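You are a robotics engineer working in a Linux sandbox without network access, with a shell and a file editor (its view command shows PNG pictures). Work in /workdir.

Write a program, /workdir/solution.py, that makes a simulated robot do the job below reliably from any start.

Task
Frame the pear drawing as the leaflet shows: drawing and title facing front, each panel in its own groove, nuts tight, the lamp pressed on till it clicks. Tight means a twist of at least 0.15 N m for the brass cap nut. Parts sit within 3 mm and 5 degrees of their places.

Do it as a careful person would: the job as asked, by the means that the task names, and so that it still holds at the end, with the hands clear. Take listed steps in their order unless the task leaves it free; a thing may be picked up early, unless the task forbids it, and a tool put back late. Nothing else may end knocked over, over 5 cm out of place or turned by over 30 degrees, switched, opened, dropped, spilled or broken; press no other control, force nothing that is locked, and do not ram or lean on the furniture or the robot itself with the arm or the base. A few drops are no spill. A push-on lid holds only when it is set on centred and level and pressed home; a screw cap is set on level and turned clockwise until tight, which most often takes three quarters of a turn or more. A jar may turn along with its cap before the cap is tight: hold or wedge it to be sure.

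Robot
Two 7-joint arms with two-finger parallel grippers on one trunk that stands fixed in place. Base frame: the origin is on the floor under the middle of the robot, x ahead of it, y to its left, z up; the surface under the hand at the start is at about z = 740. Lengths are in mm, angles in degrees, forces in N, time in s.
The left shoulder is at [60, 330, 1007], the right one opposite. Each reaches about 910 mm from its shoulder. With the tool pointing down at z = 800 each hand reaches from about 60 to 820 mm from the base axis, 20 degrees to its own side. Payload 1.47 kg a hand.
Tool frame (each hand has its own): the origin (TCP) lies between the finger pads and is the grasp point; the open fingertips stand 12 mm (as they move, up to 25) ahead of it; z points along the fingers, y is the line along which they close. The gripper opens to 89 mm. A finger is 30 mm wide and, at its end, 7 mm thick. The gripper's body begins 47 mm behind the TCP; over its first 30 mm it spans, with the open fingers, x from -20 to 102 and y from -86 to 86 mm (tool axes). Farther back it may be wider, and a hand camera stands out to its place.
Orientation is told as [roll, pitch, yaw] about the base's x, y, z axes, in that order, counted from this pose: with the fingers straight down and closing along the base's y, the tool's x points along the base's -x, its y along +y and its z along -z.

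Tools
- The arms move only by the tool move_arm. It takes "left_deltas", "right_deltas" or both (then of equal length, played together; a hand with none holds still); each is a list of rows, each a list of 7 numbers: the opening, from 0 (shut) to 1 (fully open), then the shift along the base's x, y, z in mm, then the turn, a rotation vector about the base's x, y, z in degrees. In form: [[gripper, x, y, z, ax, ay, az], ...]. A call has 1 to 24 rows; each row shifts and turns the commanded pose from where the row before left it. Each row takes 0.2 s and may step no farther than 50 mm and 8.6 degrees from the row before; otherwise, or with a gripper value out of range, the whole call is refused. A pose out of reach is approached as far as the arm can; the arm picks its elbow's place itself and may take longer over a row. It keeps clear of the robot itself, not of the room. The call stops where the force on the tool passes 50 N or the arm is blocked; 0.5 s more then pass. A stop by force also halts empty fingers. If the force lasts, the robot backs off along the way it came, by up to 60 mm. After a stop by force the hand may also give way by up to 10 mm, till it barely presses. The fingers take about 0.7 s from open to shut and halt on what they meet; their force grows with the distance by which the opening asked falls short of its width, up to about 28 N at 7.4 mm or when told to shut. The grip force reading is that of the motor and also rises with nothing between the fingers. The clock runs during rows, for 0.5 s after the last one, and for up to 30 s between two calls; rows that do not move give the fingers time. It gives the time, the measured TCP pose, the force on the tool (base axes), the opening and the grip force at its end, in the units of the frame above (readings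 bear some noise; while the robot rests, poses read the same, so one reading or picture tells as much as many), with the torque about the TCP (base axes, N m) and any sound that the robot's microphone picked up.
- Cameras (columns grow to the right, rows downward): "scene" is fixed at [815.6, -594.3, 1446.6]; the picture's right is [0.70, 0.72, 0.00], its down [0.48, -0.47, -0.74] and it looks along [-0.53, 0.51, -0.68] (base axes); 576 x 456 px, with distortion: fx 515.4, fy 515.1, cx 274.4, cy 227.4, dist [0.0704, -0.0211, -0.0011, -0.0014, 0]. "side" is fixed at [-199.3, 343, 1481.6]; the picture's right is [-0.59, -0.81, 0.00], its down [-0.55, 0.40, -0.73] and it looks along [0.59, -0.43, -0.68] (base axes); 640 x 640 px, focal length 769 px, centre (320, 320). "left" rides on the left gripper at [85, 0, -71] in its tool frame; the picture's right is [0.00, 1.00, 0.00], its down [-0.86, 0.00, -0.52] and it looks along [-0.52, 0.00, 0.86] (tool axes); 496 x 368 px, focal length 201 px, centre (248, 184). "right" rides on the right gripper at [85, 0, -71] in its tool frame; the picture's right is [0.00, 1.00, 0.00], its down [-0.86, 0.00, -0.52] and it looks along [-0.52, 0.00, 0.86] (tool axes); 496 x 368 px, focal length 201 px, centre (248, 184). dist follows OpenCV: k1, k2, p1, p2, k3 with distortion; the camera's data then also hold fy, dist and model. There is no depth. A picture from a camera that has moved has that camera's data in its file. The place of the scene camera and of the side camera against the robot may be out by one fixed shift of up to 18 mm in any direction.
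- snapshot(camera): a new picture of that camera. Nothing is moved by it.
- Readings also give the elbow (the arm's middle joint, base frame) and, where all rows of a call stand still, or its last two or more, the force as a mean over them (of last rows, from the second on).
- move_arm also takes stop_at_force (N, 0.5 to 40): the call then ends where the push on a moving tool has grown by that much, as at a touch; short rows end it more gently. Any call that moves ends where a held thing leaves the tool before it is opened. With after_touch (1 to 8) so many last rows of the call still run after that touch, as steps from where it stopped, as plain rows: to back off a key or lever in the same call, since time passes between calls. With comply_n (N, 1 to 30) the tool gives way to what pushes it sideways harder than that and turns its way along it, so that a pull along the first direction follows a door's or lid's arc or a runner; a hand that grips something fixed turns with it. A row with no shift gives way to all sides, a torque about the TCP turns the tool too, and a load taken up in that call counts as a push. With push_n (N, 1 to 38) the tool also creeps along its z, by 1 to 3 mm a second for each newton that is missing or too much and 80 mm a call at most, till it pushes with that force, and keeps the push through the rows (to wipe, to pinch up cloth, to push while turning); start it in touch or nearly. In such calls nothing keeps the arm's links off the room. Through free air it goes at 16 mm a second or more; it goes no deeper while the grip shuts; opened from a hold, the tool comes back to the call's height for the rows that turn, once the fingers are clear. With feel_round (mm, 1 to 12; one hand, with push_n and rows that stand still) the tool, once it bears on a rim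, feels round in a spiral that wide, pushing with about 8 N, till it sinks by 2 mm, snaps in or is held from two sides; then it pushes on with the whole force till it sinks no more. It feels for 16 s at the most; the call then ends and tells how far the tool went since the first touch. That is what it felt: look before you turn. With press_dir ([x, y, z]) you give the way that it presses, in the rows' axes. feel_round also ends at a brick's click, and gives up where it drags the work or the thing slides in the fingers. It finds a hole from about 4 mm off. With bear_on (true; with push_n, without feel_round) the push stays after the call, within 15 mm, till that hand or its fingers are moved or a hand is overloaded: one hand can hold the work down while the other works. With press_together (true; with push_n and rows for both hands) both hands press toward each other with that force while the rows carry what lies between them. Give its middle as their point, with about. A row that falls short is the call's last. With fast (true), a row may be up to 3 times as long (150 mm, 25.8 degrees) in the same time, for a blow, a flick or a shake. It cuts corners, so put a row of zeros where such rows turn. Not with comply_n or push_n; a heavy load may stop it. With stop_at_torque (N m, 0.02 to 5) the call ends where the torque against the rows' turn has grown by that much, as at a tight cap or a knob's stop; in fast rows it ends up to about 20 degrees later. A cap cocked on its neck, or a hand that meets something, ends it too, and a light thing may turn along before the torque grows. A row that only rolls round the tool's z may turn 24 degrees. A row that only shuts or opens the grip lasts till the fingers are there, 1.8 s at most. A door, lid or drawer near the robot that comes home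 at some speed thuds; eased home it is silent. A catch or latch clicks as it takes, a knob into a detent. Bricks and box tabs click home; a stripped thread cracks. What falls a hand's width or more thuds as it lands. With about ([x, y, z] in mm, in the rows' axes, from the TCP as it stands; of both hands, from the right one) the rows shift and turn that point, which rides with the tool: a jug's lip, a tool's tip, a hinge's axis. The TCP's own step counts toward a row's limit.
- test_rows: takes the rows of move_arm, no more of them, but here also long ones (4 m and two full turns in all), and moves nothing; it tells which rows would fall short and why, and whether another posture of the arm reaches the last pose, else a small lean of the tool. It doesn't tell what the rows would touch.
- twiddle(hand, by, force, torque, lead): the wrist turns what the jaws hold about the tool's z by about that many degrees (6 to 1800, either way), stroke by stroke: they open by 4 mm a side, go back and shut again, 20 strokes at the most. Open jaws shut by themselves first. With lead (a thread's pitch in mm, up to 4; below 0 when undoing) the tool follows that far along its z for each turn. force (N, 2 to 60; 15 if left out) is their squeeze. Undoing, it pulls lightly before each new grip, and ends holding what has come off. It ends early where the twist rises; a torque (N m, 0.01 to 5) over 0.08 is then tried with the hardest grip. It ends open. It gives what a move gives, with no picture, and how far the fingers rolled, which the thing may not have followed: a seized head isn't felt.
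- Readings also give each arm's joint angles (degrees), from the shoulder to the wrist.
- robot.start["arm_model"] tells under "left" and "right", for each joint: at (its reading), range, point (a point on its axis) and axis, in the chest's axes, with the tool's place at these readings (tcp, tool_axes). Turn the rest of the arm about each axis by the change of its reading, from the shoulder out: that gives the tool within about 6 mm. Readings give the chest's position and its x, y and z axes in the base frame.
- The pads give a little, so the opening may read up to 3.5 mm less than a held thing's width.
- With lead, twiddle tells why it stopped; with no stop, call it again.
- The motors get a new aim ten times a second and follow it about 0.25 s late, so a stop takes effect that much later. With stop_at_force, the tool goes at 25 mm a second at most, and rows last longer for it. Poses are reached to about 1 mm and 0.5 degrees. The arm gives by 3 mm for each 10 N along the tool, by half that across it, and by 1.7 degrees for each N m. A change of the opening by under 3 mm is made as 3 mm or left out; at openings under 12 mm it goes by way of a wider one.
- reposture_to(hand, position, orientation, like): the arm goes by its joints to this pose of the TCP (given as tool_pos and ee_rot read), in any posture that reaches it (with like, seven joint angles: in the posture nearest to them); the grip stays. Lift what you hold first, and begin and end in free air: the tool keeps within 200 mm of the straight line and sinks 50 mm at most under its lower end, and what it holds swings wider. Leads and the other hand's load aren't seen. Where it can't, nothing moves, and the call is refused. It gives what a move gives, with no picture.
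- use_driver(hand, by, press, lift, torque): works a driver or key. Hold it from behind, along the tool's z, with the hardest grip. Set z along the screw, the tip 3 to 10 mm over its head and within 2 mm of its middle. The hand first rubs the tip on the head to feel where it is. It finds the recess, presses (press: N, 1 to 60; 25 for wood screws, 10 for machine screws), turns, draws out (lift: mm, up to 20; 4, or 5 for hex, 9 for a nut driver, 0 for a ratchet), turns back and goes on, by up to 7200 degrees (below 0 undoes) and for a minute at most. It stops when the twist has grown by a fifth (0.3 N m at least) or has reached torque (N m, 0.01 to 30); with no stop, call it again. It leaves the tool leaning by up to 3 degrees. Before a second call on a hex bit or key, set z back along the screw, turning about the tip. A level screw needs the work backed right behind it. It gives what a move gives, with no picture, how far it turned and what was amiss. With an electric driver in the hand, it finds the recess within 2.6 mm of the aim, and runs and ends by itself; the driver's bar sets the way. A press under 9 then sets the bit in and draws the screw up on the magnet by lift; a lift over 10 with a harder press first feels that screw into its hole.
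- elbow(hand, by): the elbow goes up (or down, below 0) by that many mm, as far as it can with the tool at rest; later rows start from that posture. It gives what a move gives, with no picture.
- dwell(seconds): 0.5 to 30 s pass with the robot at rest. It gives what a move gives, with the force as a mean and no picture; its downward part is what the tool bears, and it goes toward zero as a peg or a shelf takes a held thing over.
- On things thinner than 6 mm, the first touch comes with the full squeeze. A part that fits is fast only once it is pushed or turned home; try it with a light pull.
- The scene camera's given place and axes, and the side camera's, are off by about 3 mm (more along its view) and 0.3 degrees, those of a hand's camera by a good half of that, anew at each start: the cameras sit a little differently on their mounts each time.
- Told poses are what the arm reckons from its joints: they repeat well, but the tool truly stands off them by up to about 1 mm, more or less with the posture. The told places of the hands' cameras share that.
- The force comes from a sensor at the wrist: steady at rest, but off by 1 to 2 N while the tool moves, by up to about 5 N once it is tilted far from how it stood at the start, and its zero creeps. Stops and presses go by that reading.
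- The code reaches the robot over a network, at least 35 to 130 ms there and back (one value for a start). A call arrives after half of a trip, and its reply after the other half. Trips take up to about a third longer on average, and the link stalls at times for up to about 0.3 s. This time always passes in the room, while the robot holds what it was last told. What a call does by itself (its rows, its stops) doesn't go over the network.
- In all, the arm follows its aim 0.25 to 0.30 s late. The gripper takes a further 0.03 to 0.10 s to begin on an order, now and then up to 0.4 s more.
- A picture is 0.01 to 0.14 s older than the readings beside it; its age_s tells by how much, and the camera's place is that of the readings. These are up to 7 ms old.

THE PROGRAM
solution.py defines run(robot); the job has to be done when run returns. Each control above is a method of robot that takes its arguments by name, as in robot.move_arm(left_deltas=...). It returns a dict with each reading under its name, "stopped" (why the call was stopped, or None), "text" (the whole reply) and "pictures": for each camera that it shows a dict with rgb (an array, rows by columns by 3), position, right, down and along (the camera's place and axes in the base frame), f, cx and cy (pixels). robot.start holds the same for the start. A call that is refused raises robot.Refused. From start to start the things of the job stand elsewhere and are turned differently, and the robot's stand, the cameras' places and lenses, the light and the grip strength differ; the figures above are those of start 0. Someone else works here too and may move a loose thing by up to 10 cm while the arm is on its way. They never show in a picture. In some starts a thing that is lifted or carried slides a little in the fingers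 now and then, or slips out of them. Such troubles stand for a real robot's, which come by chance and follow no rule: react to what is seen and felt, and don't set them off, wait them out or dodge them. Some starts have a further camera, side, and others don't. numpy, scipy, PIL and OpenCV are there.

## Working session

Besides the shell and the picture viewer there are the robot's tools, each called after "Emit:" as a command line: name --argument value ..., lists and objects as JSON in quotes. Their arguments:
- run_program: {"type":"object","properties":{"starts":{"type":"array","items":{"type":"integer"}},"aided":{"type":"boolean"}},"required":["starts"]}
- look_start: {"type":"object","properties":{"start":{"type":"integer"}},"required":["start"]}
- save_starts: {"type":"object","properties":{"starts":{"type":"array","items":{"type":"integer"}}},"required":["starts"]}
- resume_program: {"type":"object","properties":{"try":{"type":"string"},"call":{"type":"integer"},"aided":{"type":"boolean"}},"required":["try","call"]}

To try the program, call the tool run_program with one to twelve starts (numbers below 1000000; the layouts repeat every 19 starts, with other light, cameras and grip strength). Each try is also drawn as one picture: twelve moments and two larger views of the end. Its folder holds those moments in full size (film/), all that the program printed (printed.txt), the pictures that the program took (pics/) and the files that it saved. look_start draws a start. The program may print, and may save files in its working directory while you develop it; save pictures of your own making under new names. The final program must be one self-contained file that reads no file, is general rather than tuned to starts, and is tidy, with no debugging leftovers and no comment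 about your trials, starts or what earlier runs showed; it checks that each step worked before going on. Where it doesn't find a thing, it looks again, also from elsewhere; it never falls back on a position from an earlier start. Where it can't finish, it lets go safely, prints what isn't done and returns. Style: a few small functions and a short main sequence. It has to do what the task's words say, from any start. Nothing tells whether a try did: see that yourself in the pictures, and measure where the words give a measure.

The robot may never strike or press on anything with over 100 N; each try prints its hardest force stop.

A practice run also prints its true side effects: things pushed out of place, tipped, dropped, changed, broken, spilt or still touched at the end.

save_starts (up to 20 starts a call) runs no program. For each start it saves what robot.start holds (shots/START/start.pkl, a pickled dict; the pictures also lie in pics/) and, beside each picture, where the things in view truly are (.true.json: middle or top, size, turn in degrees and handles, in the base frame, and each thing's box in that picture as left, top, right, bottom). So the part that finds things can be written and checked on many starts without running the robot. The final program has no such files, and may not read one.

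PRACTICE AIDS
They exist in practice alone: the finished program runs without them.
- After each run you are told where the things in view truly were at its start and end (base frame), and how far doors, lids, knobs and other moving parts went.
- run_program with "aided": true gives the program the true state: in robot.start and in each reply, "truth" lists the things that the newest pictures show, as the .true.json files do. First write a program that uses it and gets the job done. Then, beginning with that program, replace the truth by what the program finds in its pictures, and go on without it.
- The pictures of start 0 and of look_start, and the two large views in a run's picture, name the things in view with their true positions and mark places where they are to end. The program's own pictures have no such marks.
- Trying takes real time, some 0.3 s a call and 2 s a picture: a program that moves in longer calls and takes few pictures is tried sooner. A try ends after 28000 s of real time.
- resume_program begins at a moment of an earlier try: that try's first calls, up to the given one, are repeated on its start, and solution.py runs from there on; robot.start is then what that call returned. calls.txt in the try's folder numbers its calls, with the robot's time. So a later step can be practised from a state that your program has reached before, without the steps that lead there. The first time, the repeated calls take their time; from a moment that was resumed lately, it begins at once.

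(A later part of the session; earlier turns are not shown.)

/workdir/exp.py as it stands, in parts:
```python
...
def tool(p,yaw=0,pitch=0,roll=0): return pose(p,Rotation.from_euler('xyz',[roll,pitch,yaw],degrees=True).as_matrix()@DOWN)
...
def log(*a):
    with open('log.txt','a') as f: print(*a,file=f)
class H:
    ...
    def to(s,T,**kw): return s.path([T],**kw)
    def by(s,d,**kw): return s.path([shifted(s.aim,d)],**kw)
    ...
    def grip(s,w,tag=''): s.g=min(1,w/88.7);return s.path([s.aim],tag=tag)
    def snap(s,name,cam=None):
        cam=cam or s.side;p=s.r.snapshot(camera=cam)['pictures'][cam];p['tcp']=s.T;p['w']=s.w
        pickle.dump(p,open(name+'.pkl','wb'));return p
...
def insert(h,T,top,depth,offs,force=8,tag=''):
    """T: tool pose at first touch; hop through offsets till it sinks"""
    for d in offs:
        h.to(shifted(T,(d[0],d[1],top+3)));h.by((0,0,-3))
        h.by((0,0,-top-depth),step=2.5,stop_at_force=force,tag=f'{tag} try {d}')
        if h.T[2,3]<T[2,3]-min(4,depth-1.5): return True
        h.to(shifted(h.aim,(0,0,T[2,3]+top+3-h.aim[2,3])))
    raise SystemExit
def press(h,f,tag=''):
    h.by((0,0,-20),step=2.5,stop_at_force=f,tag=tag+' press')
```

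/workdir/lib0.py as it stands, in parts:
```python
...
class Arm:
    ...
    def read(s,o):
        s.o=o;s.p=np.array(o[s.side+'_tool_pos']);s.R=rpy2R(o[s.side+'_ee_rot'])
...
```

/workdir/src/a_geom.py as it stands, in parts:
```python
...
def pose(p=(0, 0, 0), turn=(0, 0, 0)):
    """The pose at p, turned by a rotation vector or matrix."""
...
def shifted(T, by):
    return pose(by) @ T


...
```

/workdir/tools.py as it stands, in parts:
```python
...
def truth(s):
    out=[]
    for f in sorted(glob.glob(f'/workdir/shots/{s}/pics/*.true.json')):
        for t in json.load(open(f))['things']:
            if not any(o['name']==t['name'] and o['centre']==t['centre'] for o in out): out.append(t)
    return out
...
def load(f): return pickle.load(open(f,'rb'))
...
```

View /workdir/tmp/m1.png

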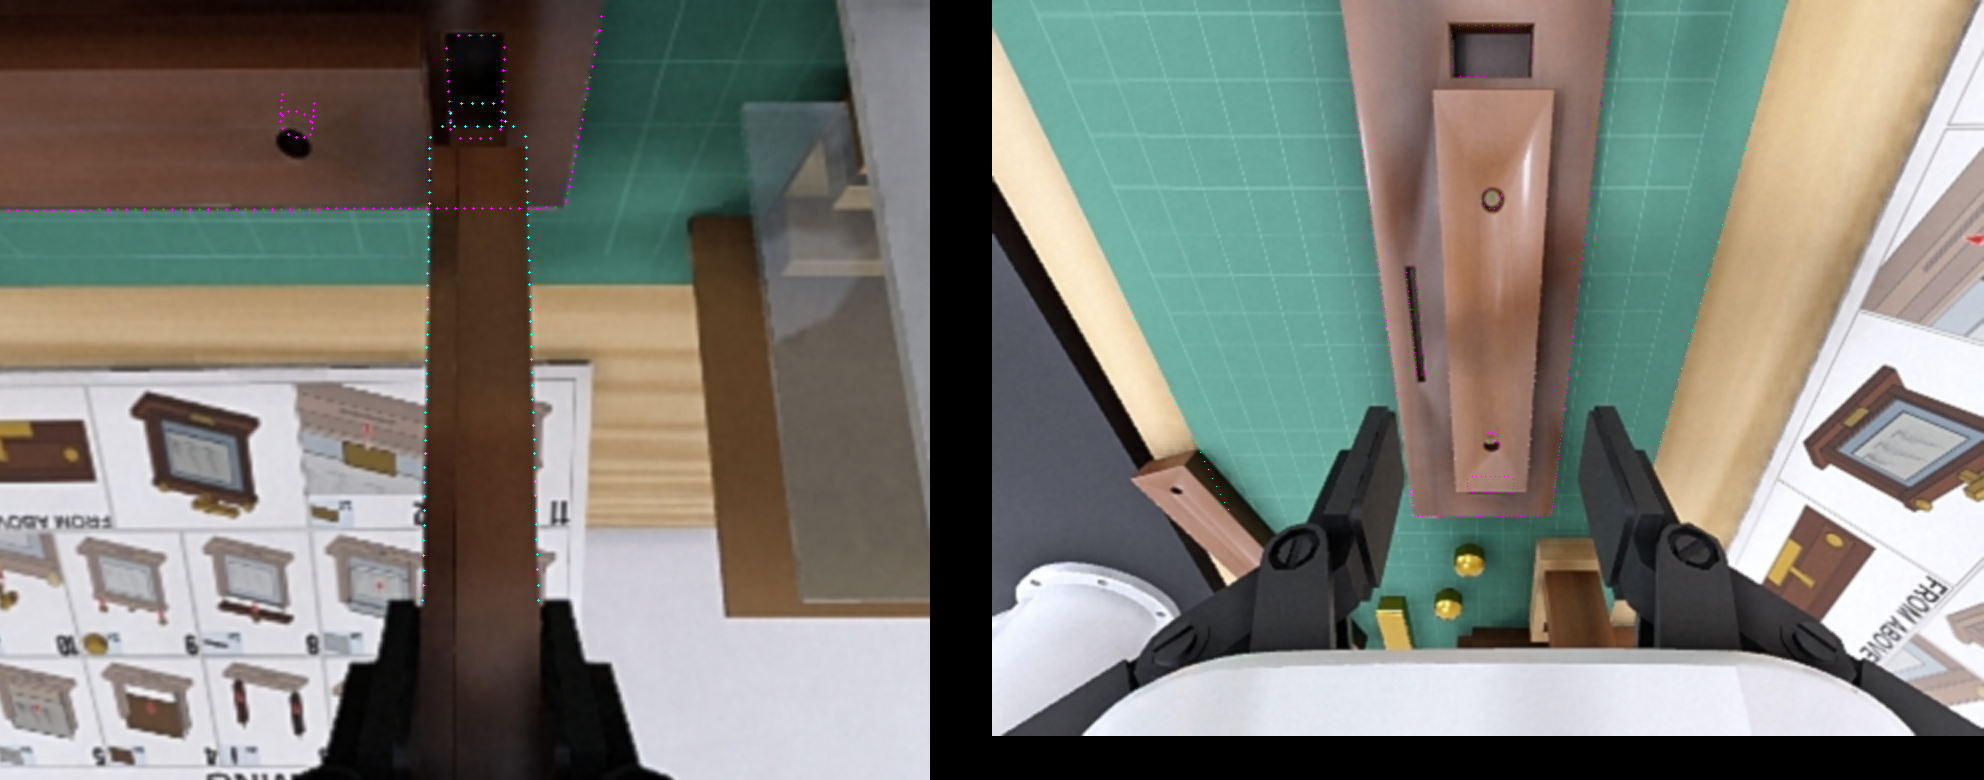

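```bash
cd /workdir && ls && cat src/a_geom.py src/b_kit.py
```

```text
__pycache__
dev.py
exp.py
last.sh
lib0.py
pics
runs
shots
solution.py
src
start0
tmp
tools.py
import itertools

import cv2
import numpy as np
from scipy import ndimage
from scipy.optimize import least_squares
from scipy.spatial.transform import Rotation

# ---------------------------------------------------------------- poses (4 x 4, mm and degrees)

X, Y, Z = np.eye(3)
SIGNS = np.array(list(itertools.product((-1, 1), repeat=3)), float)


def pose(p=(0, 0, 0), turn=(0, 0, 0)):
    """The pose at p, turned by a rotation vector or matrix."""
    T = np.eye(4)
    turn = np.asarray(turn, float)
    T[:3, :3] = turn if turn.ndim == 2 else cv2.Rodrigues(np.radians(turn))[0]
    T[:3, 3] = p
    return T


def inv(T):
    return pose(-T[:3, 3] @ T[:3, :3], T[:3, :3].T)


def apply(T, points):
    return np.asarray(points, float) @ T[:3, :3].T + T[:3, 3]


def shifted(T, by):
    return pose(by) @ T


def rotvec(T):
    return Rotation.from_matrix(T[:3, :3]).as_rotvec(degrees=True)


def gap(A, B):
    """Shift and turn, in the base's axes, that lead from A to B."""
    return B[:3, 3] - A[:3, 3], rotvec(B @ inv(A))


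def norm(v):
    return np.linalg.norm(v, axis=-1)


def unit(v):
    return v / (norm(v)[..., None] + 1e-9)


def tilt(T):
    return np.degrees(np.arccos(np.clip(T[2, 2], -1, 1)))


# ---------------------------------------------------------------- shapes

def box(x, y, z):
    """A box as (middle, half size); each argument is a span, or a width about zero."""
    lo, hi = np.array([(-a / 2, a / 2) if np.isscalar(a) else a for a in (x, y, z)], float).T
    return (lo + hi) / 2, (hi - lo) / 2


def box_edges(b):
    corners = b[0] + SIGNS * b[1]
    return [(p, q) for p, q in itertools.combinations(corners, 2) if np.count_nonzero(p - q) == 1]


def rim(x, y, z):
    """The four edges of a level rectangle."""
    return [(p, q) for p, q in box_edges(box(x, y, (z - 1, z))) if min(p[2], q[2]) > z - 0.5]


def ring(x, y, z, radius, sides=12):
    a = np.linspace(0, 2 * np.pi, sides + 1)
    r = radius * 1.02
    points = np.c_[x + r * np.cos(a), y + r * np.sin(a), np.full_like(a, z)]
    return list(zip(points[:-1], points[1:]))


class Solids:
    """Placed boxes, for sight lines and clearances; made from pairs (pose, boxes)."""

    def __init__(self, placed):
        rows = [(T[:3, :3], apply(T, middle), half) for T, boxes in placed for middle, half in boxes]
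        self.axes = np.reshape([r[0] for r in rows], (-1, 3, 3))
        self.middle = np.reshape([r[1] for r in rows], (-1, 1, 3))
        self.half = np.reshape([r[2] for r in rows], (-1, 1, 3))

    def distance(self, points, reach=60.0):
        """How far each point is from the nearest box (below 0 inside), up to reach."""
        spread = np.abs(self.axes) @ self.half.transpose(0, 2, 1)
        near = ((self.middle[:, 0] - spread[..., 0] < points.max(0) + reach)
                & (self.middle[:, 0] + spread[..., 0] > points.min(0) - reach)).all(1)
        out = np.abs((points - self.middle[near]) @ self.axes[near]) - self.half[near]
        worst = np.maximum(np.maximum(out[..., 0], out[..., 1]), out[..., 2])
        return np.where(worst < 0, worst, np.sqrt((np.maximum(out, 0) ** 2).sum(2))).min(0, initial=reach)

    def hide(self, points, eye, grow=-0.15):
        """Which of the points lie behind a box, seen from eye."""
        start = (points - self.middle) @ self.axes
        ray = (eye - points) @ self.axes + 1e-9
        a, b = (-self.half - grow - start) / ray, (self.half + grow - start) / ray
        lo, hi = np.minimum(a, b), np.maximum(a, b)
        enter = np.maximum(np.maximum(lo[..., 0], lo[..., 1]), lo[..., 2])
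        leave = np.minimum(np.minimum(hi[..., 0], hi[..., 1]), hi[..., 2])
        return ((enter < leave) & (leave > 0) & (enter < 1)).any(0)


def skin(boxes, spacing):
    """Points all over the faces of the boxes."""
    points = []
    for middle, half in boxes:
        grid = np.stack(np.meshgrid(*[np.linspace(-1, 1, int(2 * h / spacing) + 2) for h in half]), -1)
        grid = grid.reshape(-1, 3)
        points.append(middle + half * grid[np.abs(grid).max(1) > 0.999])
    return np.vstack(points)


class Shape:
    """Boxes, further lines drawn on them, and upright rods (x, y, z0, z1, radius)."""

    def __init__(self, boxes, lines=(), rods=(), spacing=3.0):
        self.rods = rods
        self.boxes = list(boxes) + [box((x - r, x + r), (y - r, y + r), (a, b)) for x, y, a, b, r in rods]
        self.body = Solids([(pose(), boxes)])
        self.skin = skin(self.boxes, 10)
        points, along = [], []
        for p, q in np.array([e for b in boxes for e in box_edges(b)] + list(lines), float):
            n = max(1, int(norm(q - p) / spacing))
            points += [p + (q - p) * t for t in (np.arange(n) + 1) / (n + 1)]
            along += [unit(q - p)] * n
        self.points, self.along = np.array(points), np.array(along)

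    def outline(self, eye):
        """Points on the edges that show from eye, and the edges' directions."""
        points, along = [self.points], [self.along]
        for x, y, a, b, r in self.rods:
            axis = np.array([(x, y, z) for z in np.arange(a + 2, b - 1, 2.0)])
            side = r * unit(np.cross(Z, axis - eye))
            points += [axis + side, axis - side]
            along += [np.tile(Z, (2 * len(axis), 1))]
        points, along = np.vstack(points), np.vstack(along)
        seen = ~self.body.hide(points, eye)
        return points[seen], along[seen]


# ---------------------------------------------------------------- the kit

def span(middle, width):
    return middle - width / 2, middle + width / 2


# The plinth's frame (middle of its underside, x toward the back) is the frame of the whole board.
PLINTH = Shape([box(90, 270, (0, 22))],
               rim(span(5, 28), span(106, 14), 22) + rim(span(5, 28), span(-106, 14), 22)
               + rim(span(-31, 4), 61, 22) + ring(5, 60, 32, 4) + ring(5, -60, 32, 4),
               [(5, 60, 22, 32, 4), (5, -60, 22, 32, 4)])
MAT = Shape([box((-185, 115), 800, (-6, 0))], spacing=8)
SHORT_RAIL = Shape([box(40, 189, (0, 16))], ring(0, 60, 16, 4.3) + ring(0, -60, 16, 4.3))
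LONG_RAIL = Shape([box(40, 248, (0, 16)), box(18, 18, (16, 42))], ring(0, 106, 16, 3.2) + ring(0, -106, 16, 3.2))
# A post stands on its tenon, with its grooves toward +y.
GROOVES = (11.25, 3.75, -3.75, -11.25)
POST = Shape([box(40, 22, (14, 178)), box(27.4, 13.4, (0, 14))], ring(0, 0, 206, 2.2, 6), [(0, 0, 178, 206, 2.5)])
PANEL = Shape([box(3, 200, (0, 148))])
TITLE = Shape([box(3, 60, (0, 26))], spacing=1.5)
LAMP_ARM = Shape([box((-45, 6), 11.5, (37, 49)), box(8, 8, (0, 37)), box(span(-39, 6), 6, (49, 57))], spacing=1.5)
LAMP = Shape([box(22, 110, (0, 16))], spacing=2)
NUT = Shape([], ring(0, 0, 12, 11.8, 24), [(0, 0, 0, 12, 11.8)])


# ---------------------------------------------------------------- the gripper (tool frame)

def fingertip(width):
    """How far the fingertips stand ahead of the TCP."""
    return np.sqrt(55 ** 2 - (width / 2 - 9) ** 2) - 30


def gripper_boxes(width):
    w, tip = width / 2, fingertip(width)
    boxes = [box(54, 104, (-90, -47)), box(76, 104, (-150, -90)), box((-58, -30), 34, (-130, -88))]
    for y0, y1, x, z in [(w, w + 7, 30, (tip - 38, tip)), (w + 7, w + 12, 18, (tip - 38, tip - 7)),
                         (w + 2, w + 23, 34, (tip - 54, tip - 36)), (w + 5, w + 34, 30, (tip - 68, tip - 52)),
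                         (w + 10, w / 2 + 64, 24, (-92, tip - 66))]:
        boxes += [box(x, (y0, y1), z), box(x, (-y1, -y0), z)]
    return boxes


CAMERA_BOXES = [box((70, 108), 30, (-108, -64)), box((36, 72), 14, (-138, -98))]
CAMERA = pose((85, 0, -71), np.c_[Y, unit(np.array([-0.857, 0, -0.515])), unit(np.array([-0.515, 0, 0.857]))])
```

```bash
cd /workdir && cat src/c_vision.py dev.py tools.py exp.py last.sh
```

```text
# ---------------------------------------------------------------- fitting shapes to pictures

class View:
    """A picture of a hand's camera. Its pose is the told one, put right by the hand's mount."""

    def __init__(self, picture, hand):
        axes = np.c_[picture["right"], picture["down"], picture["along"]]
        self.told = pose(picture["position"], Rotation.from_matrix(axes).as_matrix())
        self.hand, self.tool, self.width = hand, hand.pose.copy(), hand.width
        self.f, self.centre = picture["f"], np.array([picture["cx"], picture["cy"]]) - 0.5
        self.image = cv2.GaussianBlur(picture["rgb"].astype(np.float32), (0, 0), 0.6)
        self.size = np.array(self.image.shape[1::-1])
        self.gripper = Solids([(self.tool, gripper_boxes(self.width))])

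    @property
    def pose(self):
        return self.told @ self.hand.mount

    def pixel(self, points):
        """Pixels of points given in the camera's frame."""
        return self.centre + self.f * points[..., :2] / np.maximum(points[..., 2:], 1)

    def project(self, points):
        return self.pixel(apply(inv(self.pose), points))

    def inside(self, pixels, margin=3):
        return ((pixels > margin) & (pixels < self.size - 1 - margin)).all(-1)

    def shows(self, points, blockers=None):
        eye = self.pose[:3, 3]
        ok = self.inside(self.project(points)) & ~self.gripper.hide(points, eye, 1.5)
        return ok & ~blockers.hide(points, eye, 0.5) if blockers else ok

    def edges(self, shape, T, blockers=None):
        """The shape's edge points that show here (base frame), their pixels, and the edges' normals."""
        points, along = shape.outline(apply(inv(T), self.pose[:3, 3]))
        points, along = apply(T, points), along @ T[:3, :3].T
        ok = self.shows(points, blockers)
        pixels = self.project(points[ok])
        tangent = unit(self.project(points[ok] + along[ok]) - pixels)
        return points[ok], pixels, tangent[:, ::-1] * (1, -1)

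    def steps(self, pixels, normals, reach):
        """How far along each normal the picture's nearest clear edge lies, and a weight for its contrast."""
        if not len(pixels):
            return np.zeros(0), np.zeros(0)
        at = np.arange(-reach - 1.5, reach + 1.6, 0.5)
        line = pixels[:, None] + at[:, None] * normals[:, None]
        tangent = normals[:, None, ::-1] * (1, -1)
        colour = sum(cv2.remap(self.image, (line + k * tangent).astype(np.float32), None, cv2.INTER_LINEAR,
                               borderMode=cv2.BORDER_REPLICATE) for k in (-1.2, 0, 1.2)) / 3
        slope = norm(colour[:, 2:] - colour[:, :-2]) / np.sqrt(colour[:, 1:-1].mean(2) / 100 + 0.1)
        before, here, after, at = slope[:, :-2], slope[:, 1:-1], slope[:, 2:], at[2:-2]
        peak = (here >= before) & (here >= after)
        best = np.arange(len(here)), np.argmax(peak * np.sqrt(here) * np.exp(-(at / reach) ** 2), 1)
        a, b, c = before[best], here[best], after[best]
        offset = at[best[1]] + np.clip(0.25 * (a - c) / np.minimum(a - 2 * b + c, -1e-6), -0.5, 0.5)
        return offset, peak[best] * np.clip((b - 3) / 10, 0, 1)

    def pull(self, points, normals):
        """How the pixels move along the normals as the points move (per mm, base axes)."""
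        R = self.pose[:3, :3]
        p = (points - self.pose[:3, 3]) @ R
        return self.f / p[:, 2:] * np.c_[normals, -(normals * p[:, :2]).sum(1) / p[:, 2]] @ R.T


def twist_rows(points, pull, frame):
    """The pulls per mm of shift and per degree of turn, in the axes of frame and about its origin."""
    R = frame[:3, :3]
    return np.c_[pull @ R, np.radians(np.cross(points - frame[:3, 3], pull) @ R)]


def robust_step(rows, offsets, weights, reach, sigma, so_far):
    """The least-squares step that closes the offsets, outliers faded, with a prior of sigma on the total."""
    step, stiffness = np.zeros(rows.shape[1]), np.asarray(sigma, float) ** -2.0
    for spread in (0.8, 0.5, 0.35, 0.25, 0.25):
        w = weights / (1 + ((offsets - rows @ step) / (spread * reach)) ** 2) ** 2 / (0.6 * reach) ** 2
        step = np.linalg.solve(rows.T @ (rows * w[:, None]) + np.diag(stiffness),
                               rows.T @ (w * offsets) - stiffness * so_far)
    return step


def moved(T, frame, twist):
    return frame @ pose(twist[:3], twist[3:]) @ inv(frame) @ T


def fit(shape, T, views, sigma, frame=None, blockers=None, reaches=(5, 3, 2, 1.5, 1.5)):
    """The pose near T at which the shape's edges lie on those of the pictures.

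    sigma tells how far it may shift and turn in the axes of frame (the base's, at the shape's middle)."""
    frame = pose(apply(T, shape.points.mean(0))) if frame is None else frame
    twist = np.zeros(6)
    for reach in reaches:
        found = []
        for view in views:
            points, pixels, normals = view.edges(shape, moved(T, frame, twist), blockers)
            found.append((twist_rows(points, view.pull(points, normals), frame), *view.steps(pixels, normals, reach)))
        twist += robust_step(*map(np.concatenate, zip(*found)), reach, sigma, twist)
    return moved(T, frame, twist)


def support(shape, T, views, blockers=None):
    """The share of the shape's visible edge points that lie on an edge of the pictures, and their number."""
    hits = []
    for view in views:
        offset, weight = view.steps(*view.edges(shape, T, blockers)[1:], 1.5)
        hits.append(weight * np.exp(-(offset / 0.9) ** 2))
    hits = np.concatenate(hits)
    return hits.sum() / (len(hits) + 10), len(hits)


def calibrate(board, views, blockers, reaches=(5, 3, 2, 1.5, 1.5)):
    """Finds the board's pose and how each camera truly sits on its hand, from the mat and the plinth."""
    hands = list(dict.fromkeys(view.hand for view in views))
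    sigma = [20, 20, 1, 0.02, 0.02, 2] + [1.5, 1.5, 1.5, 0.2, 0.2, 0.2] * len(hands) + [0.3] * 3 * len(views)
    total, start = np.zeros(len(sigma)), board
    for hand in hands:
        hand.mount = pose()
    for reach in reaches:
        found = []
        for (k, view), shape in itertools.product(enumerate(views), (MAT, PLINTH)):
            own, slack = 6 + 6 * hands.index(view.hand), 6 + 6 * len(hands) + 3 * k
            points, pixels, normals = view.edges(shape, shifted(board, total[slack:slack + 3]), blockers)
            pull, rows = view.pull(points, normals), np.zeros((len(points), len(sigma)))
            rows[:, :6] = twist_rows(points, pull, start)
            rows[:, own:own + 6] = -twist_rows(points, pull, view.pose)
            rows[:, slack:slack + 3] = pull
            found.append((rows, *view.steps(pixels, normals, reach)))
        total += robust_step(*map(np.concatenate, zip(*found)), reach, sigma, total)
        board = moved(start, start, total[:6])
        for k, hand in enumerate(hands):
            hand.mount = pose(total[6 + 6 * k:9 + 6 * k], total[9 + 6 * k:12 + 6 * k])
    return board
import sys,glob,pickle
sys.path.insert(0,'/workdir')
for _f in sorted(glob.glob('/workdir/src/*.py')): exec(compile(open(_f).read(),_f,'exec'))
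from tools import load,montage,truth,lastrun
np.set_printoptions(precision=2,suppress=True,linewidth=200)
class FakeHand:
    def __init__(s,side='right'): s.mount=pose();s.side=side
def mkview(c,h):
    h.pose=c['tcp'];h.width=c['w'];return View(c,h)
def overlay(v,items,s=2,blockers=None,crop=None):
    im=cv2.resize(np.clip(v.image[...,::-1],0,255).astype(np.uint8),None,fx=s,fy=s,interpolation=cv2.INTER_CUBIC)
    cols=[(255,255,0),(255,0,255),(0,255,255),(0,0,255),(255,100,0),(255,255,255)]
    for k,(sh,T) in enumerate(items):
        for x,y in (v.edges(sh,T,blockers)[1]+.5)*s-.5: cv2.circle(im,(int(x+.5),int(y+.5)),0 if s<3 else 1,cols[k%6],-1)
    return im if crop is None else im[crop[1]*s:crop[3]*s,crop[0]*s:crop[2]*s]
def pr(T): return np.r_[T[:3,3],rotvec(T)].round(2).tolist()
import json,pickle,glob,numpy as np,cv2,os
def truth(s):
    out=[]
    for f in sorted(glob.glob(f'/workdir/shots/{s}/pics/*.true.json')):
        for t in json.load(open(f))['things']:
            if not any(o['name']==t['name'] and o['centre']==t['centre'] for o in out): out.append(t)
    return out
def montage(files,out,cols,scale=1):
    ims=[cv2.imread(f) if isinstance(f,str) else f for f in files]
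    ims=[cv2.resize(i,None,fx=scale,fy=scale,interpolation=cv2.INTER_CUBIC if scale>1 else cv2.INTER_AREA) for i in ims]
    h=max(i.shape[0] for i in ims);w=max(i.shape[1] for i in ims)
    rows=(len(ims)+cols-1)//cols
    M=np.zeros((rows*h,cols*w,3),np.uint8)
    for k,i in enumerate(ims):
        M[k//cols*h:k//cols*h+i.shape[0],k%cols*w:k%cols*w+i.shape[1]]=i
    cv2.imwrite(out,M)
def load(f): return pickle.load(open(f,'rb'))
def proj(c,P):
    d=np.asarray(P,float)-c['position']; z=d@c['along']
    return np.stack([c['cx']+c['f']*(d@c['right'])/z,c['cy']+c['f']*(d@c['down'])/z],-1)
def ortho(c,o,u,v,ur,vr,s=5,grid=10,gamma=1):
    """picture resampled on the plane o+a*u+b*v; s px per mm"""
    a=np.arange(ur[0],ur[1],1/s);b=np.arange(vr[0],vr[1],1/s)
    P=np.array(o)+a[None,:,None]*np.array(u)+b[:,None,None]*np.array(v)
    q=(proj(c,P)-0.5).astype(np.float32)
    im=cv2.remap(c['rgb'][...,::-1].copy(),q[...,0],q[...,1],cv2.INTER_CUBIC)
    im=(255*(im/255.)**gamma).astype(np.uint8)
    for t in np.arange(np.ceil(ur[0]/grid)*grid,ur[1],grid):
        x=int((t-ur[0])*s); cv2.line(im,(x,0),(x,8),(255,255,0)); cv2.putText(im,str(int(t)),(x-8,20),0,.35,(255,255,0))
        for w in np.arange(np.ceil(vr[0]/grid)*grid,vr[1],grid): im[int((w-vr[0])*s),x]=(255,255,0)
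    for t in np.arange(np.ceil(vr[0]/grid)*grid,vr[1],grid):
        y=int((t-vr[0])*s); cv2.line(im,(0,y),(8,y),(255,255,0)); cv2.putText(im,str(int(t)),(10,y+4),0,.35,(255,255,0))
    return im
def lastrun(): return sorted(glob.glob('/workdir/runs/*'))[-1]+'/'
def show(names,cols=4,scale=1,d=None):
    d=d or lastrun()
    montage([cv2.resize(im,(480,480*im.shape[0]//im.shape[1])) for im in [load(d+x+'.pkl')['rgb'][...,::-1].copy() for x in names.split()]],'/workdir/tmp/m1.png',cols,scale)
# dev experiment helpers
import pickle,time
exec(open('/workdir/src/a_geom.py').read())
DOWN=np.diag([-1.,1,-1])
def tool(p,yaw=0,pitch=0,roll=0): return pose(p,Rotation.from_euler('xyz',[roll,pitch,yaw],degrees=True).as_matrix()@DOWN)
LOG=[]
def log(*a):
    with open('log.txt','a') as f: print(*a,file=f)
class H:
    def __init__(s,robot,side):
        s.r=robot;s.side=side;s.take(robot.start);s.aim=s.T.copy();s.g=min(1,s.w/88.7) if robot.start[side+'_finger_force']<8 else 0
    def take(s,o):
        k=s.side;s.o=o;r=o[k+'_ee_rot'];s.T=tool(o[k+'_tool_pos'],r[2],r[1],r[0]);s.q=o[k+'_joint angles'];s.w=o[k+'_grip_width'];s.F=np.array(o[k+'_contact_force'])
        if o['stopped'] or any('out of reach' in a for a in o): s.aim=s.T.copy()
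    def say(s,tag):
        o=s.o;k=s.side
        log(k[0],tag,'aim',s.aim[:3,3].round(1).tolist(),'at',o[k+'_tool_pos'],o[k+'_ee_rot'],'F',o[k+'_contact_force'],'M',o[k+'_moment'],'w',s.w,o[k+'_finger_force'],o['stopped'] or '',{a:o[a] for a in o if not a.startswith(('left_','right_','left j','right j','chest','text','stopped','pict','clock'))})
    def path(s,Ts,step=40,tag='',hold=0,**kw):
        rows=[];A=s.aim
        for B in Ts:
            d,w=gap(A,B);n=int(max(1,np.ceil(norm(d)/step),np.ceil(norm(w)/8)))
            rows+=[[float(v) for v in (s.g,*(d/n),*(w/n))]]*n;A=B
        rows+=[[float(s.g),0,0,0,0,0,0]]*hold
        for i in range(0,len(rows),24):
            q0=s.q;T0=s.aim.copy()
            for r in rows[i:i+24]: s.aim=pose(s.aim[:3,3]+r[1:4],pose(turn=r[4:])[:3,:3]@s.aim[:3,:3])
            T1=s.aim.copy();o=s.r.move_arm(**{s.side+'_deltas':rows[i:i+24]},**kw);s.take(o)
            if o['stopped'] and "row's line" in o['stopped']:
                u=unit(T1[:3,3]-T0[:3,3]);s.aim=shifted(T0,u*((s.T[:3,3]-T0[:3,3])@u));o['stopped']='TOUCH '+o['stopped'][11:17]
            if not kw: LOG.append((s.side,q0,T0,rows[i:i+24],s.q));pickle.dump(LOG,open('moves.pk','wb'))
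            if o['stopped']: break
        if tag or o['stopped'] or any('reach' in a for a in o): s.say(tag)
        return o
    def to(s,T,**kw): return s.path([T],**kw)
    def by(s,d,**kw): return s.path([shifted(s.aim,d)],**kw)
    def over(s,T,z,**kw):
        return s.path([shifted(s.aim,(0,0,max(0,z-s.aim[2,3]))),shifted(T,(0,0,max(0,z-T[2,3]))),T],**kw)
    def grip(s,w,tag=''): s.g=min(1,w/88.7);return s.path([s.aim],tag=tag)
    def snap(s,name,cam=None):
        cam=cam or s.side;p=s.r.snapshot(camera=cam)['pictures'][cam];p['tcp']=s.T;p['w']=s.w
        pickle.dump(p,open(name+'.pkl','wb'));return p
    def look(s,name,t,d,yaw,pitch=0,z=0):
        T=tool((0,0,0),yaw,pitch);T[:3,3]=np.array(t)-T[:3,:3]@(d*np.array([-.515,0,.857])+[85,0,-71]);s.over(T,z,hold=1);return s.snap(name)
def insert(h,T,top,depth,offs,force=8,tag=''):
    """T: tool pose at first touch; hop through offsets till it sinks"""
    for d in offs:
        h.to(shifted(T,(d[0],d[1],top+3)));h.by((0,0,-3))
        h.by((0,0,-top-depth),step=2.5,stop_at_force=force,tag=f'{tag} try {d}')
        if h.T[2,3]<T[2,3]-min(4,depth-1.5): return True
        h.to(shifted(h.aim,(0,0,T[2,3]+top+3-h.aim[2,3])))
    raise SystemExit
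def press(h,f,tag=''):
    h.by((0,0,-20),step=2.5,stop_at_force=f,tag=tag+' press')
#!/bin/bash
d=$(ls -d /workdir/runs/* | tail -1); cat $d/log.txt | cut -c1-${1:-260}
```

View /workdir/start0/pics/000_scene.png

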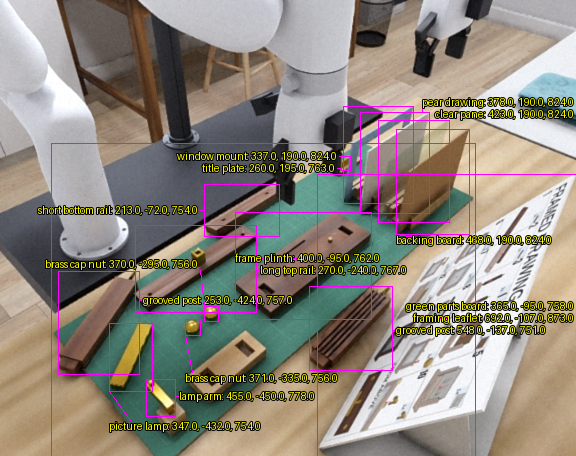

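```bash
cd /workdir && cat solution.py; ls runs; ls runs/010_start16 | head -50; python -c "
from tools import *
for t in truth(16): print(t)
s=load('shots/16/start.pkl'); print(s.keys()); print(s['arm_model'])
"
```

```text
exec(open('/workdir/exp.py').read())
def run(robot):
    L=H(robot,'left');R=H(robot,'right')
    P=np.array([405,-45,0.])
    T=tool((386.8,61.2,912.6),0,-47.5)
    R.to(shifted(T,(0,0,15)),hold=1);R.snap('c0')
    insert(R,T,5,8,[(0,0),(-2,0),(2,0),(-4,0),(4,0)],tag='post2');press(R,10)
    R.grip(40,'open');R.to(R.aim@pose((0,0,-70)));R.by((0,0,130));R.to(tool((300,-400,1120),-90))
    L.to(tool((400,300,1050),-90));L.grip(22)
    for i,(x,gx) in enumerate([(468.5,11.25),(378.5,3.75),(338,-3.75),(423.5,-11.25)]):
        L.to(tool((x,240,960),-90),hold=1);L.snap(f'd{i}');L.to(tool((x,240,908.6),-90),step=15);L.grip(0,'panel');L.by((0,0,40),step=10);L.by((0,0,175),step=25)
        T=tool((405+gx,-45,1090.6),-90)
        L.to(shifted(T,(0,0,33)),step=25);L.to(shifted(T,(0,0,8)),hold=1);L.snap(f'e{i}');L.snap(f'es{i}','side')
        insert(L,T,5,12,[(0,0),(0,-1.5),(0,1.5),(1,0),(-1,0),(0,3),(0,-3)],force=5,tag='panel')
        L.snap(f'f{i}')
        L.to(tool((405+gx,-45,958.5),-90),step=10,stop_at_force=10,tag='down')
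        L.grip(22,'open');L.by((0,0,60));L.snap(f'g{i}')
        L.to(tool((x,240,1018),-90))
002_start0
003_start0
004_start0
005_start0
005_start1
006_start7
007_start16
008_start16
009_start16
010_start16
011_start16
b3.pkl
b4.pkl
b5.pkl
calls.txt
film
film.png
log.txt
moves.pk
pics
printed.txt
solution.py
u0.pkl
u1.pkl
u2.pkl
u3.pkl
u4.pkl
{'name': 'short bottom rail', 'centre': [249.0, 25.0, 754.0], 'size': [189.0, 40.0, 16.0], 'yaw': -80.0, 'tilt': 0, 'foot_top_z': [746.0, 762.0]}
{'name': 'grooved post', 'centre': [465.0, -255.0, 853.0], 'size': [22.0, 40.0, 206.0], 'yaw': -90.0, 'tilt': 0, 'foot_top_z': [750.0, 956.0]}
{'name': 'grooved post', 'centre': [477.0, -373.0, 766.0], 'size': [22.0, 40.0, 206.0], 'yaw': -92.0, 'tilt': 90, 'foot_top_z': [746.0, 786.0]}
{'name': 'clear pane', 'centre': [423.0, 240.0, 824.0], 'size': [200.0, 3.0, 148.0], 'yaw': -90.0, 'tilt': 1, 'foot_top_z': [750.0, 898.0], 'box': [85, 115, 274, 145]}
{'name': 'window mount', 'centre': [337.0, 240.0, 824.0], 'size': [200.0, 3.0, 148.0], 'yaw': -90.0, 'tilt': 2, 'foot_top_z': [750.0, 898.0], 'box': [43, 48, 281, 53]}
{'name': 'pear drawing', 'centre': [378.0, 240.0, 824.0], 'size': [200.0, 3.0, 148.0], 'yaw': -90.0, 'tilt': 1, 'foot_top_z': [750.0, 898.0], 'box': [64, 85, 277, 100]}
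{'name': 'backing board', 'centre': [468.0, 240.0, 824.0], 'size': [200.0, 3.0, 148.0], 'yaw': -90.0, 'tilt': 1, 'foot_top_z': [750.0, 898.0], 'box': [101, 140, 271, 182]}
{'name': 'long top rail', 'centre': [234.0, -264.0, 767.0], 'size': [248.0, 40.0, 42.0], 'yaw': 107.0, 'tilt': 0, 'foot_top_z': [746.0, 788.0]}
{'name': 'lamp arm', 'centre': [455.0, -400.0, 778.0], 'size': [12.0, 51.0, 57.0], 'yaw': -90.0, 'tilt': 1, 'foot_top_z': [749.0, 807.0]}
{'name': 'title plate', 'centre': [260.0, 245.0, 763.0], 'size': [60.0, 3.0, 26.0], 'yaw': -90.0, 'tilt': 0, 'foot_top_z': [750.0, 776.0]}
{'name': 'brass cap nut', 'centre': [389.0, -245.0, 756.0], 'size': [24.0, 23.0, 20.0], 'yaw': 150.0, 'tilt': 0, 'foot_top_z': [746.0, 766.0]}
{'name': 'brass cap nut', 'centre': [370.0, -305.0, 756.0], 'size': [24.0, 23.0, 20.0], 'yaw': -90.0, 'tilt': 0, 'foot_top_z': [746.0, 766.0]}
{'name': 'picture lamp', 'centre': [322.0, -363.0, 754.0], 'size': [110.0, 22.0, 16.0], 'yaw': 91.0, 'tilt': 0, 'foot_top_z': [746.0, 762.0]}
{'name': 'frame plinth', 'centre': [400.0, -45.0, 762.0], 'size': [270.0, 90.0, 32.0], 'yaw': -90.0, 'tilt': 0, 'foot_top_z': [746.0, 778.0], 'box': [0, 68, 121, 130]}
{'name': 'green parts board', 'centre': [365.0, -45.0, 758.0], 'size': [800.0, 300.0, 36.0], 'yaw': -90.0, 'tilt': 0, 'foot_top_z': [740.0, 776.0], 'box': [0, 0, 280, 163]}
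{'name': 'framing leaflet', 'centre': [687.0, -81.0, 873.0], 'size': [420.0, 193.0, 265.0], 'yaw': -89.0, 'tilt': 0, 'foot_top_z': [740.0, 1005.0], 'box': [0, 193, 179, 360]}
dict_keys(['stopped', 'text', 'clock', 'left_tool_pos', 'left_ee_rot', 'left_contact_force', 'left_moment', 'left_grip_width', 'left_finger_force', 'left_joint angles', 'left_elbow', 'right_tool_pos', 'right_ee_rot', 'right_contact_force', 'right_moment', 'right_grip_width', 'right_finger_force', 'right_joint angles', 'right_elbow', 'chest position', 'chest axes', 'pictures', 'arm_model'])
{'left': {'at': [69.87, -37.99, -51.42, 125.02, -29.07, 81.96, -150.4], 'range': [[-175.0, 175.0], [-116.0, 118.0], [-175.0, 175.0], [-3.0, 181.0], [-175.0, 175.0], [-95.0, 178.0], [-175.0, 175.0]], 'point': [[60.0, 330.0, 0.0], [60.0, 330.0, 0.0], [-2.1, 499.3, 230.9], [45.4, 489.2, 251.1], [367.0, 349.7, 270.9], [367.0, 349.7, 270.9], [433.3, 312.1, 174.1]], 'axis': [[0.0, 0.0, -1.0], [0.9389, 0.3441, 0.0], [0.2118, -0.5779, -0.7881], [0.3736, 0.7931, -0.4811], [-0.8611, 0.4893, 0.138], [0.4941, 0.8694, 0.0001], [-0.0018, 0.0009, 1.0]], 'slides': [False, False, False, False, False, False, False], 'tcp': [433.5, 312.0, 24.3], 'tool_axes': [[-1.0, 0.0002, -0.0018], [0.0002, 1.0, -0.0009], [0.0018, -0.0009, -1.0]]}, 'right': {'at': [48.75, -18.29, -11.4, 115.58, -3.6, 82.41, -141.63], 'range': [[-175.0, 175.0], [-116.0, 118.0], [-175.0, 175.0], [-3.0, 181.0], [-175.0, 175.0], [-95.0, 178.0], [-175.0, 175.0]], 'point': [[60.0, -330.0, 0.0], [60.0, -330.0, 0.0], [-0.6, -399.1, 278.2], [39.4, -369.2, 294.4], [316.5, -155.8, 325.6], [316.5, -155.8, 325.6], [376.1, -108.7, 228.6]], 'axis': [[0.0, 0.0, 1.0], [-0.7518, 0.6594, 0.0], [-0.2069, -0.2359, 0.9495], [-0.6133, 0.7874, 0.062], [0.7769, 0.6155, -0.1325], [-0.6211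, 0.7838, -0.0003], [-0.0001, -0.0005, -1.0]], 'slides': [False, False, False, False, False, False, False], 'tcp': [376.1, -108.7, 78.8], 'tool_axes': [[-1.0, -0.0004, 0.0001], [-0.0004, 1.0, -0.0005], [-0.0001, -0.0005, -1.0]]}}
```

```bash
cd /workdir && cat > solution.py <<'E'
exec(open('/workdir/exp.py').read())
def run(robot):
    L=H(robot,'left');R=H(robot,'right')
    P=np.array([405,-45,0.])
    T=tool((379.6,60.8,912.6),0,-47.5)
    R.to(shifted(T,(0,0,15)),hold=1)
    for t in robot.snapshot(camera='scene')['truth']:
        if 'post' in t['name']: log(t)
    insert(R,T,5,8,[(0,0),(-2,0),(2,0),(-4,0),(4,0),(-6,0),(-8,0)],tag='post2');press(R,10)
    R.grip(40,'open');R.to(R.aim@pose((0,0,-70)));R.by((0,0,130));R.to(tool((300,-400,1120),-90))
    L.to(tool((400,300,1050),-90));L.grip(22)
    for i,(x,gx) in enumerate([(468.5,11.25),(378.5,3.75),(338,-3.75),(423.5,-11.25)]):
        L.to(tool((x,240,960),-90),hold=1);L.snap(f'd{i}');L.to(tool((x,240,908.6),-90),step=15);L.grip(0,'panel');L.by((0,0,40),step=10);L.by((0,0,175),step=25)
        T=tool((405+gx,-45,1090.6),-90)
        L.to(shifted(T,(0,0,33)),step=25);L.to(shifted(T,(0,0,8)),hold=1);L.snap(f'e{i}');L.snap(f'es{i}','side')
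        insert(L,T,5,12,[(0,0),(0,-1.5),(0,1.5),(1,0),(-1,0),(0,3),(0,-3)],force=5,tag='panel')
        L.snap(f'f{i}')
        L.to(tool((405+gx,-45,958.5),-90),step=10,stop_at_force=10,tag='down')
        L.grip(22,'open');L.by((0,0,60));L.snap(f'g{i}')
        L.to(tool((x,240,1018),-90))
E
```

```text
(no output)
```

Emit:
resume_program --try "010_start16" --call 88 --aided true

```text
start 16: the program ran to its end; ended at 251 s after 108 calls; force stops 0; side effects: frame study is still touched; picture: runs/012_start16/film.png
truly, at the start (base frame, mm): short bottom rail middle [249.0, 25.0, 754.0], turned -80.0 degrees; grooved post middle [465.0, -255.0, 853.0], turned -90.0 degrees; grooved post middle [477.0, -373.0, 766.0], turned -92.0 degrees; clear pane middle [423.0, 240.0, 824.0], turned -90.0 degrees; window mount middle [337.0, 240.0, 824.0], turned -90.0 degrees; pear drawing middle [378.0, 240.0, 824.0], turned -90.0 degrees; backing board middle [468.0, 240.0, 824.0], turned -90.0 degrees; long top rail middle [234.0, -264.0, 767.0], turned 107.0 degrees; lamp arm middle [455.0, -400.0, 778.0], turned -90.0 degrees; title plate middle [260.0, 245.0, 763.0], turned -90.0 degrees; brass cap nut middle [389.0, -245.0, 756.0], turned 150.0 degrees; brass cap nut middle [370.0, -305.0, 756.0], turned -90.0 degrees; picture lamp middle [322.0, -363.0, 754.0], turned 91.0 degrees; frame plinth middle [400.0, -45.0, 762.0], turned -90.0 degrees; green parts board middle [365.0, -45.0, 758.0], turned -90.0 degrees; framing leaflet middle [687.0, -81.0, 873.0], turned -89.0 degrees
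truly, at the end (base frame, mm): short bottom rail middle [405.0, -45.0, 776.0], turned -90.0 degrees; grooved post middle [405.0, -151.0, 857.0], turned 90.0 degrees; grooved post middle [405.0, 61.0, 857.0], turned -90.0 degrees; clear pane middle [423.0, 240.0, 824.0], turned -90.0 degrees; window mount middle [332.0, 235.0, 824.0], turned -90.0 degrees; pear drawing middle [378.0, 211.0, 825.0], turned -90.0 degrees; backing board middle [468.0, 240.0, 824.0], turned -90.0 degrees; long top rail middle [234.0, -264.0, 767.0], turned 107.0 degrees; lamp arm middle [455.0, -400.0, 778.0], turned -90.0 degrees; title plate middle [260.0, 245.0, 763.0], turned -90.0 degrees; brass cap nut middle [389.0, -245.0, 756.0], turned 150.0 degrees; brass cap nut middle [370.0, -305.0, 756.0], turned -90.0 degrees; picture lamp middle [322.0, -363.0, 754.0], turned 91.0 degrees; green parts board middle [365.0, -45.0, 758.0], turned -90.0 degrees; frame plinth middle [400.0, -45.0, 762.0], turned -90.0 degrees; framing leaflet middle [687.0, -81.0, 873.0], turned -89.0 degrees
```

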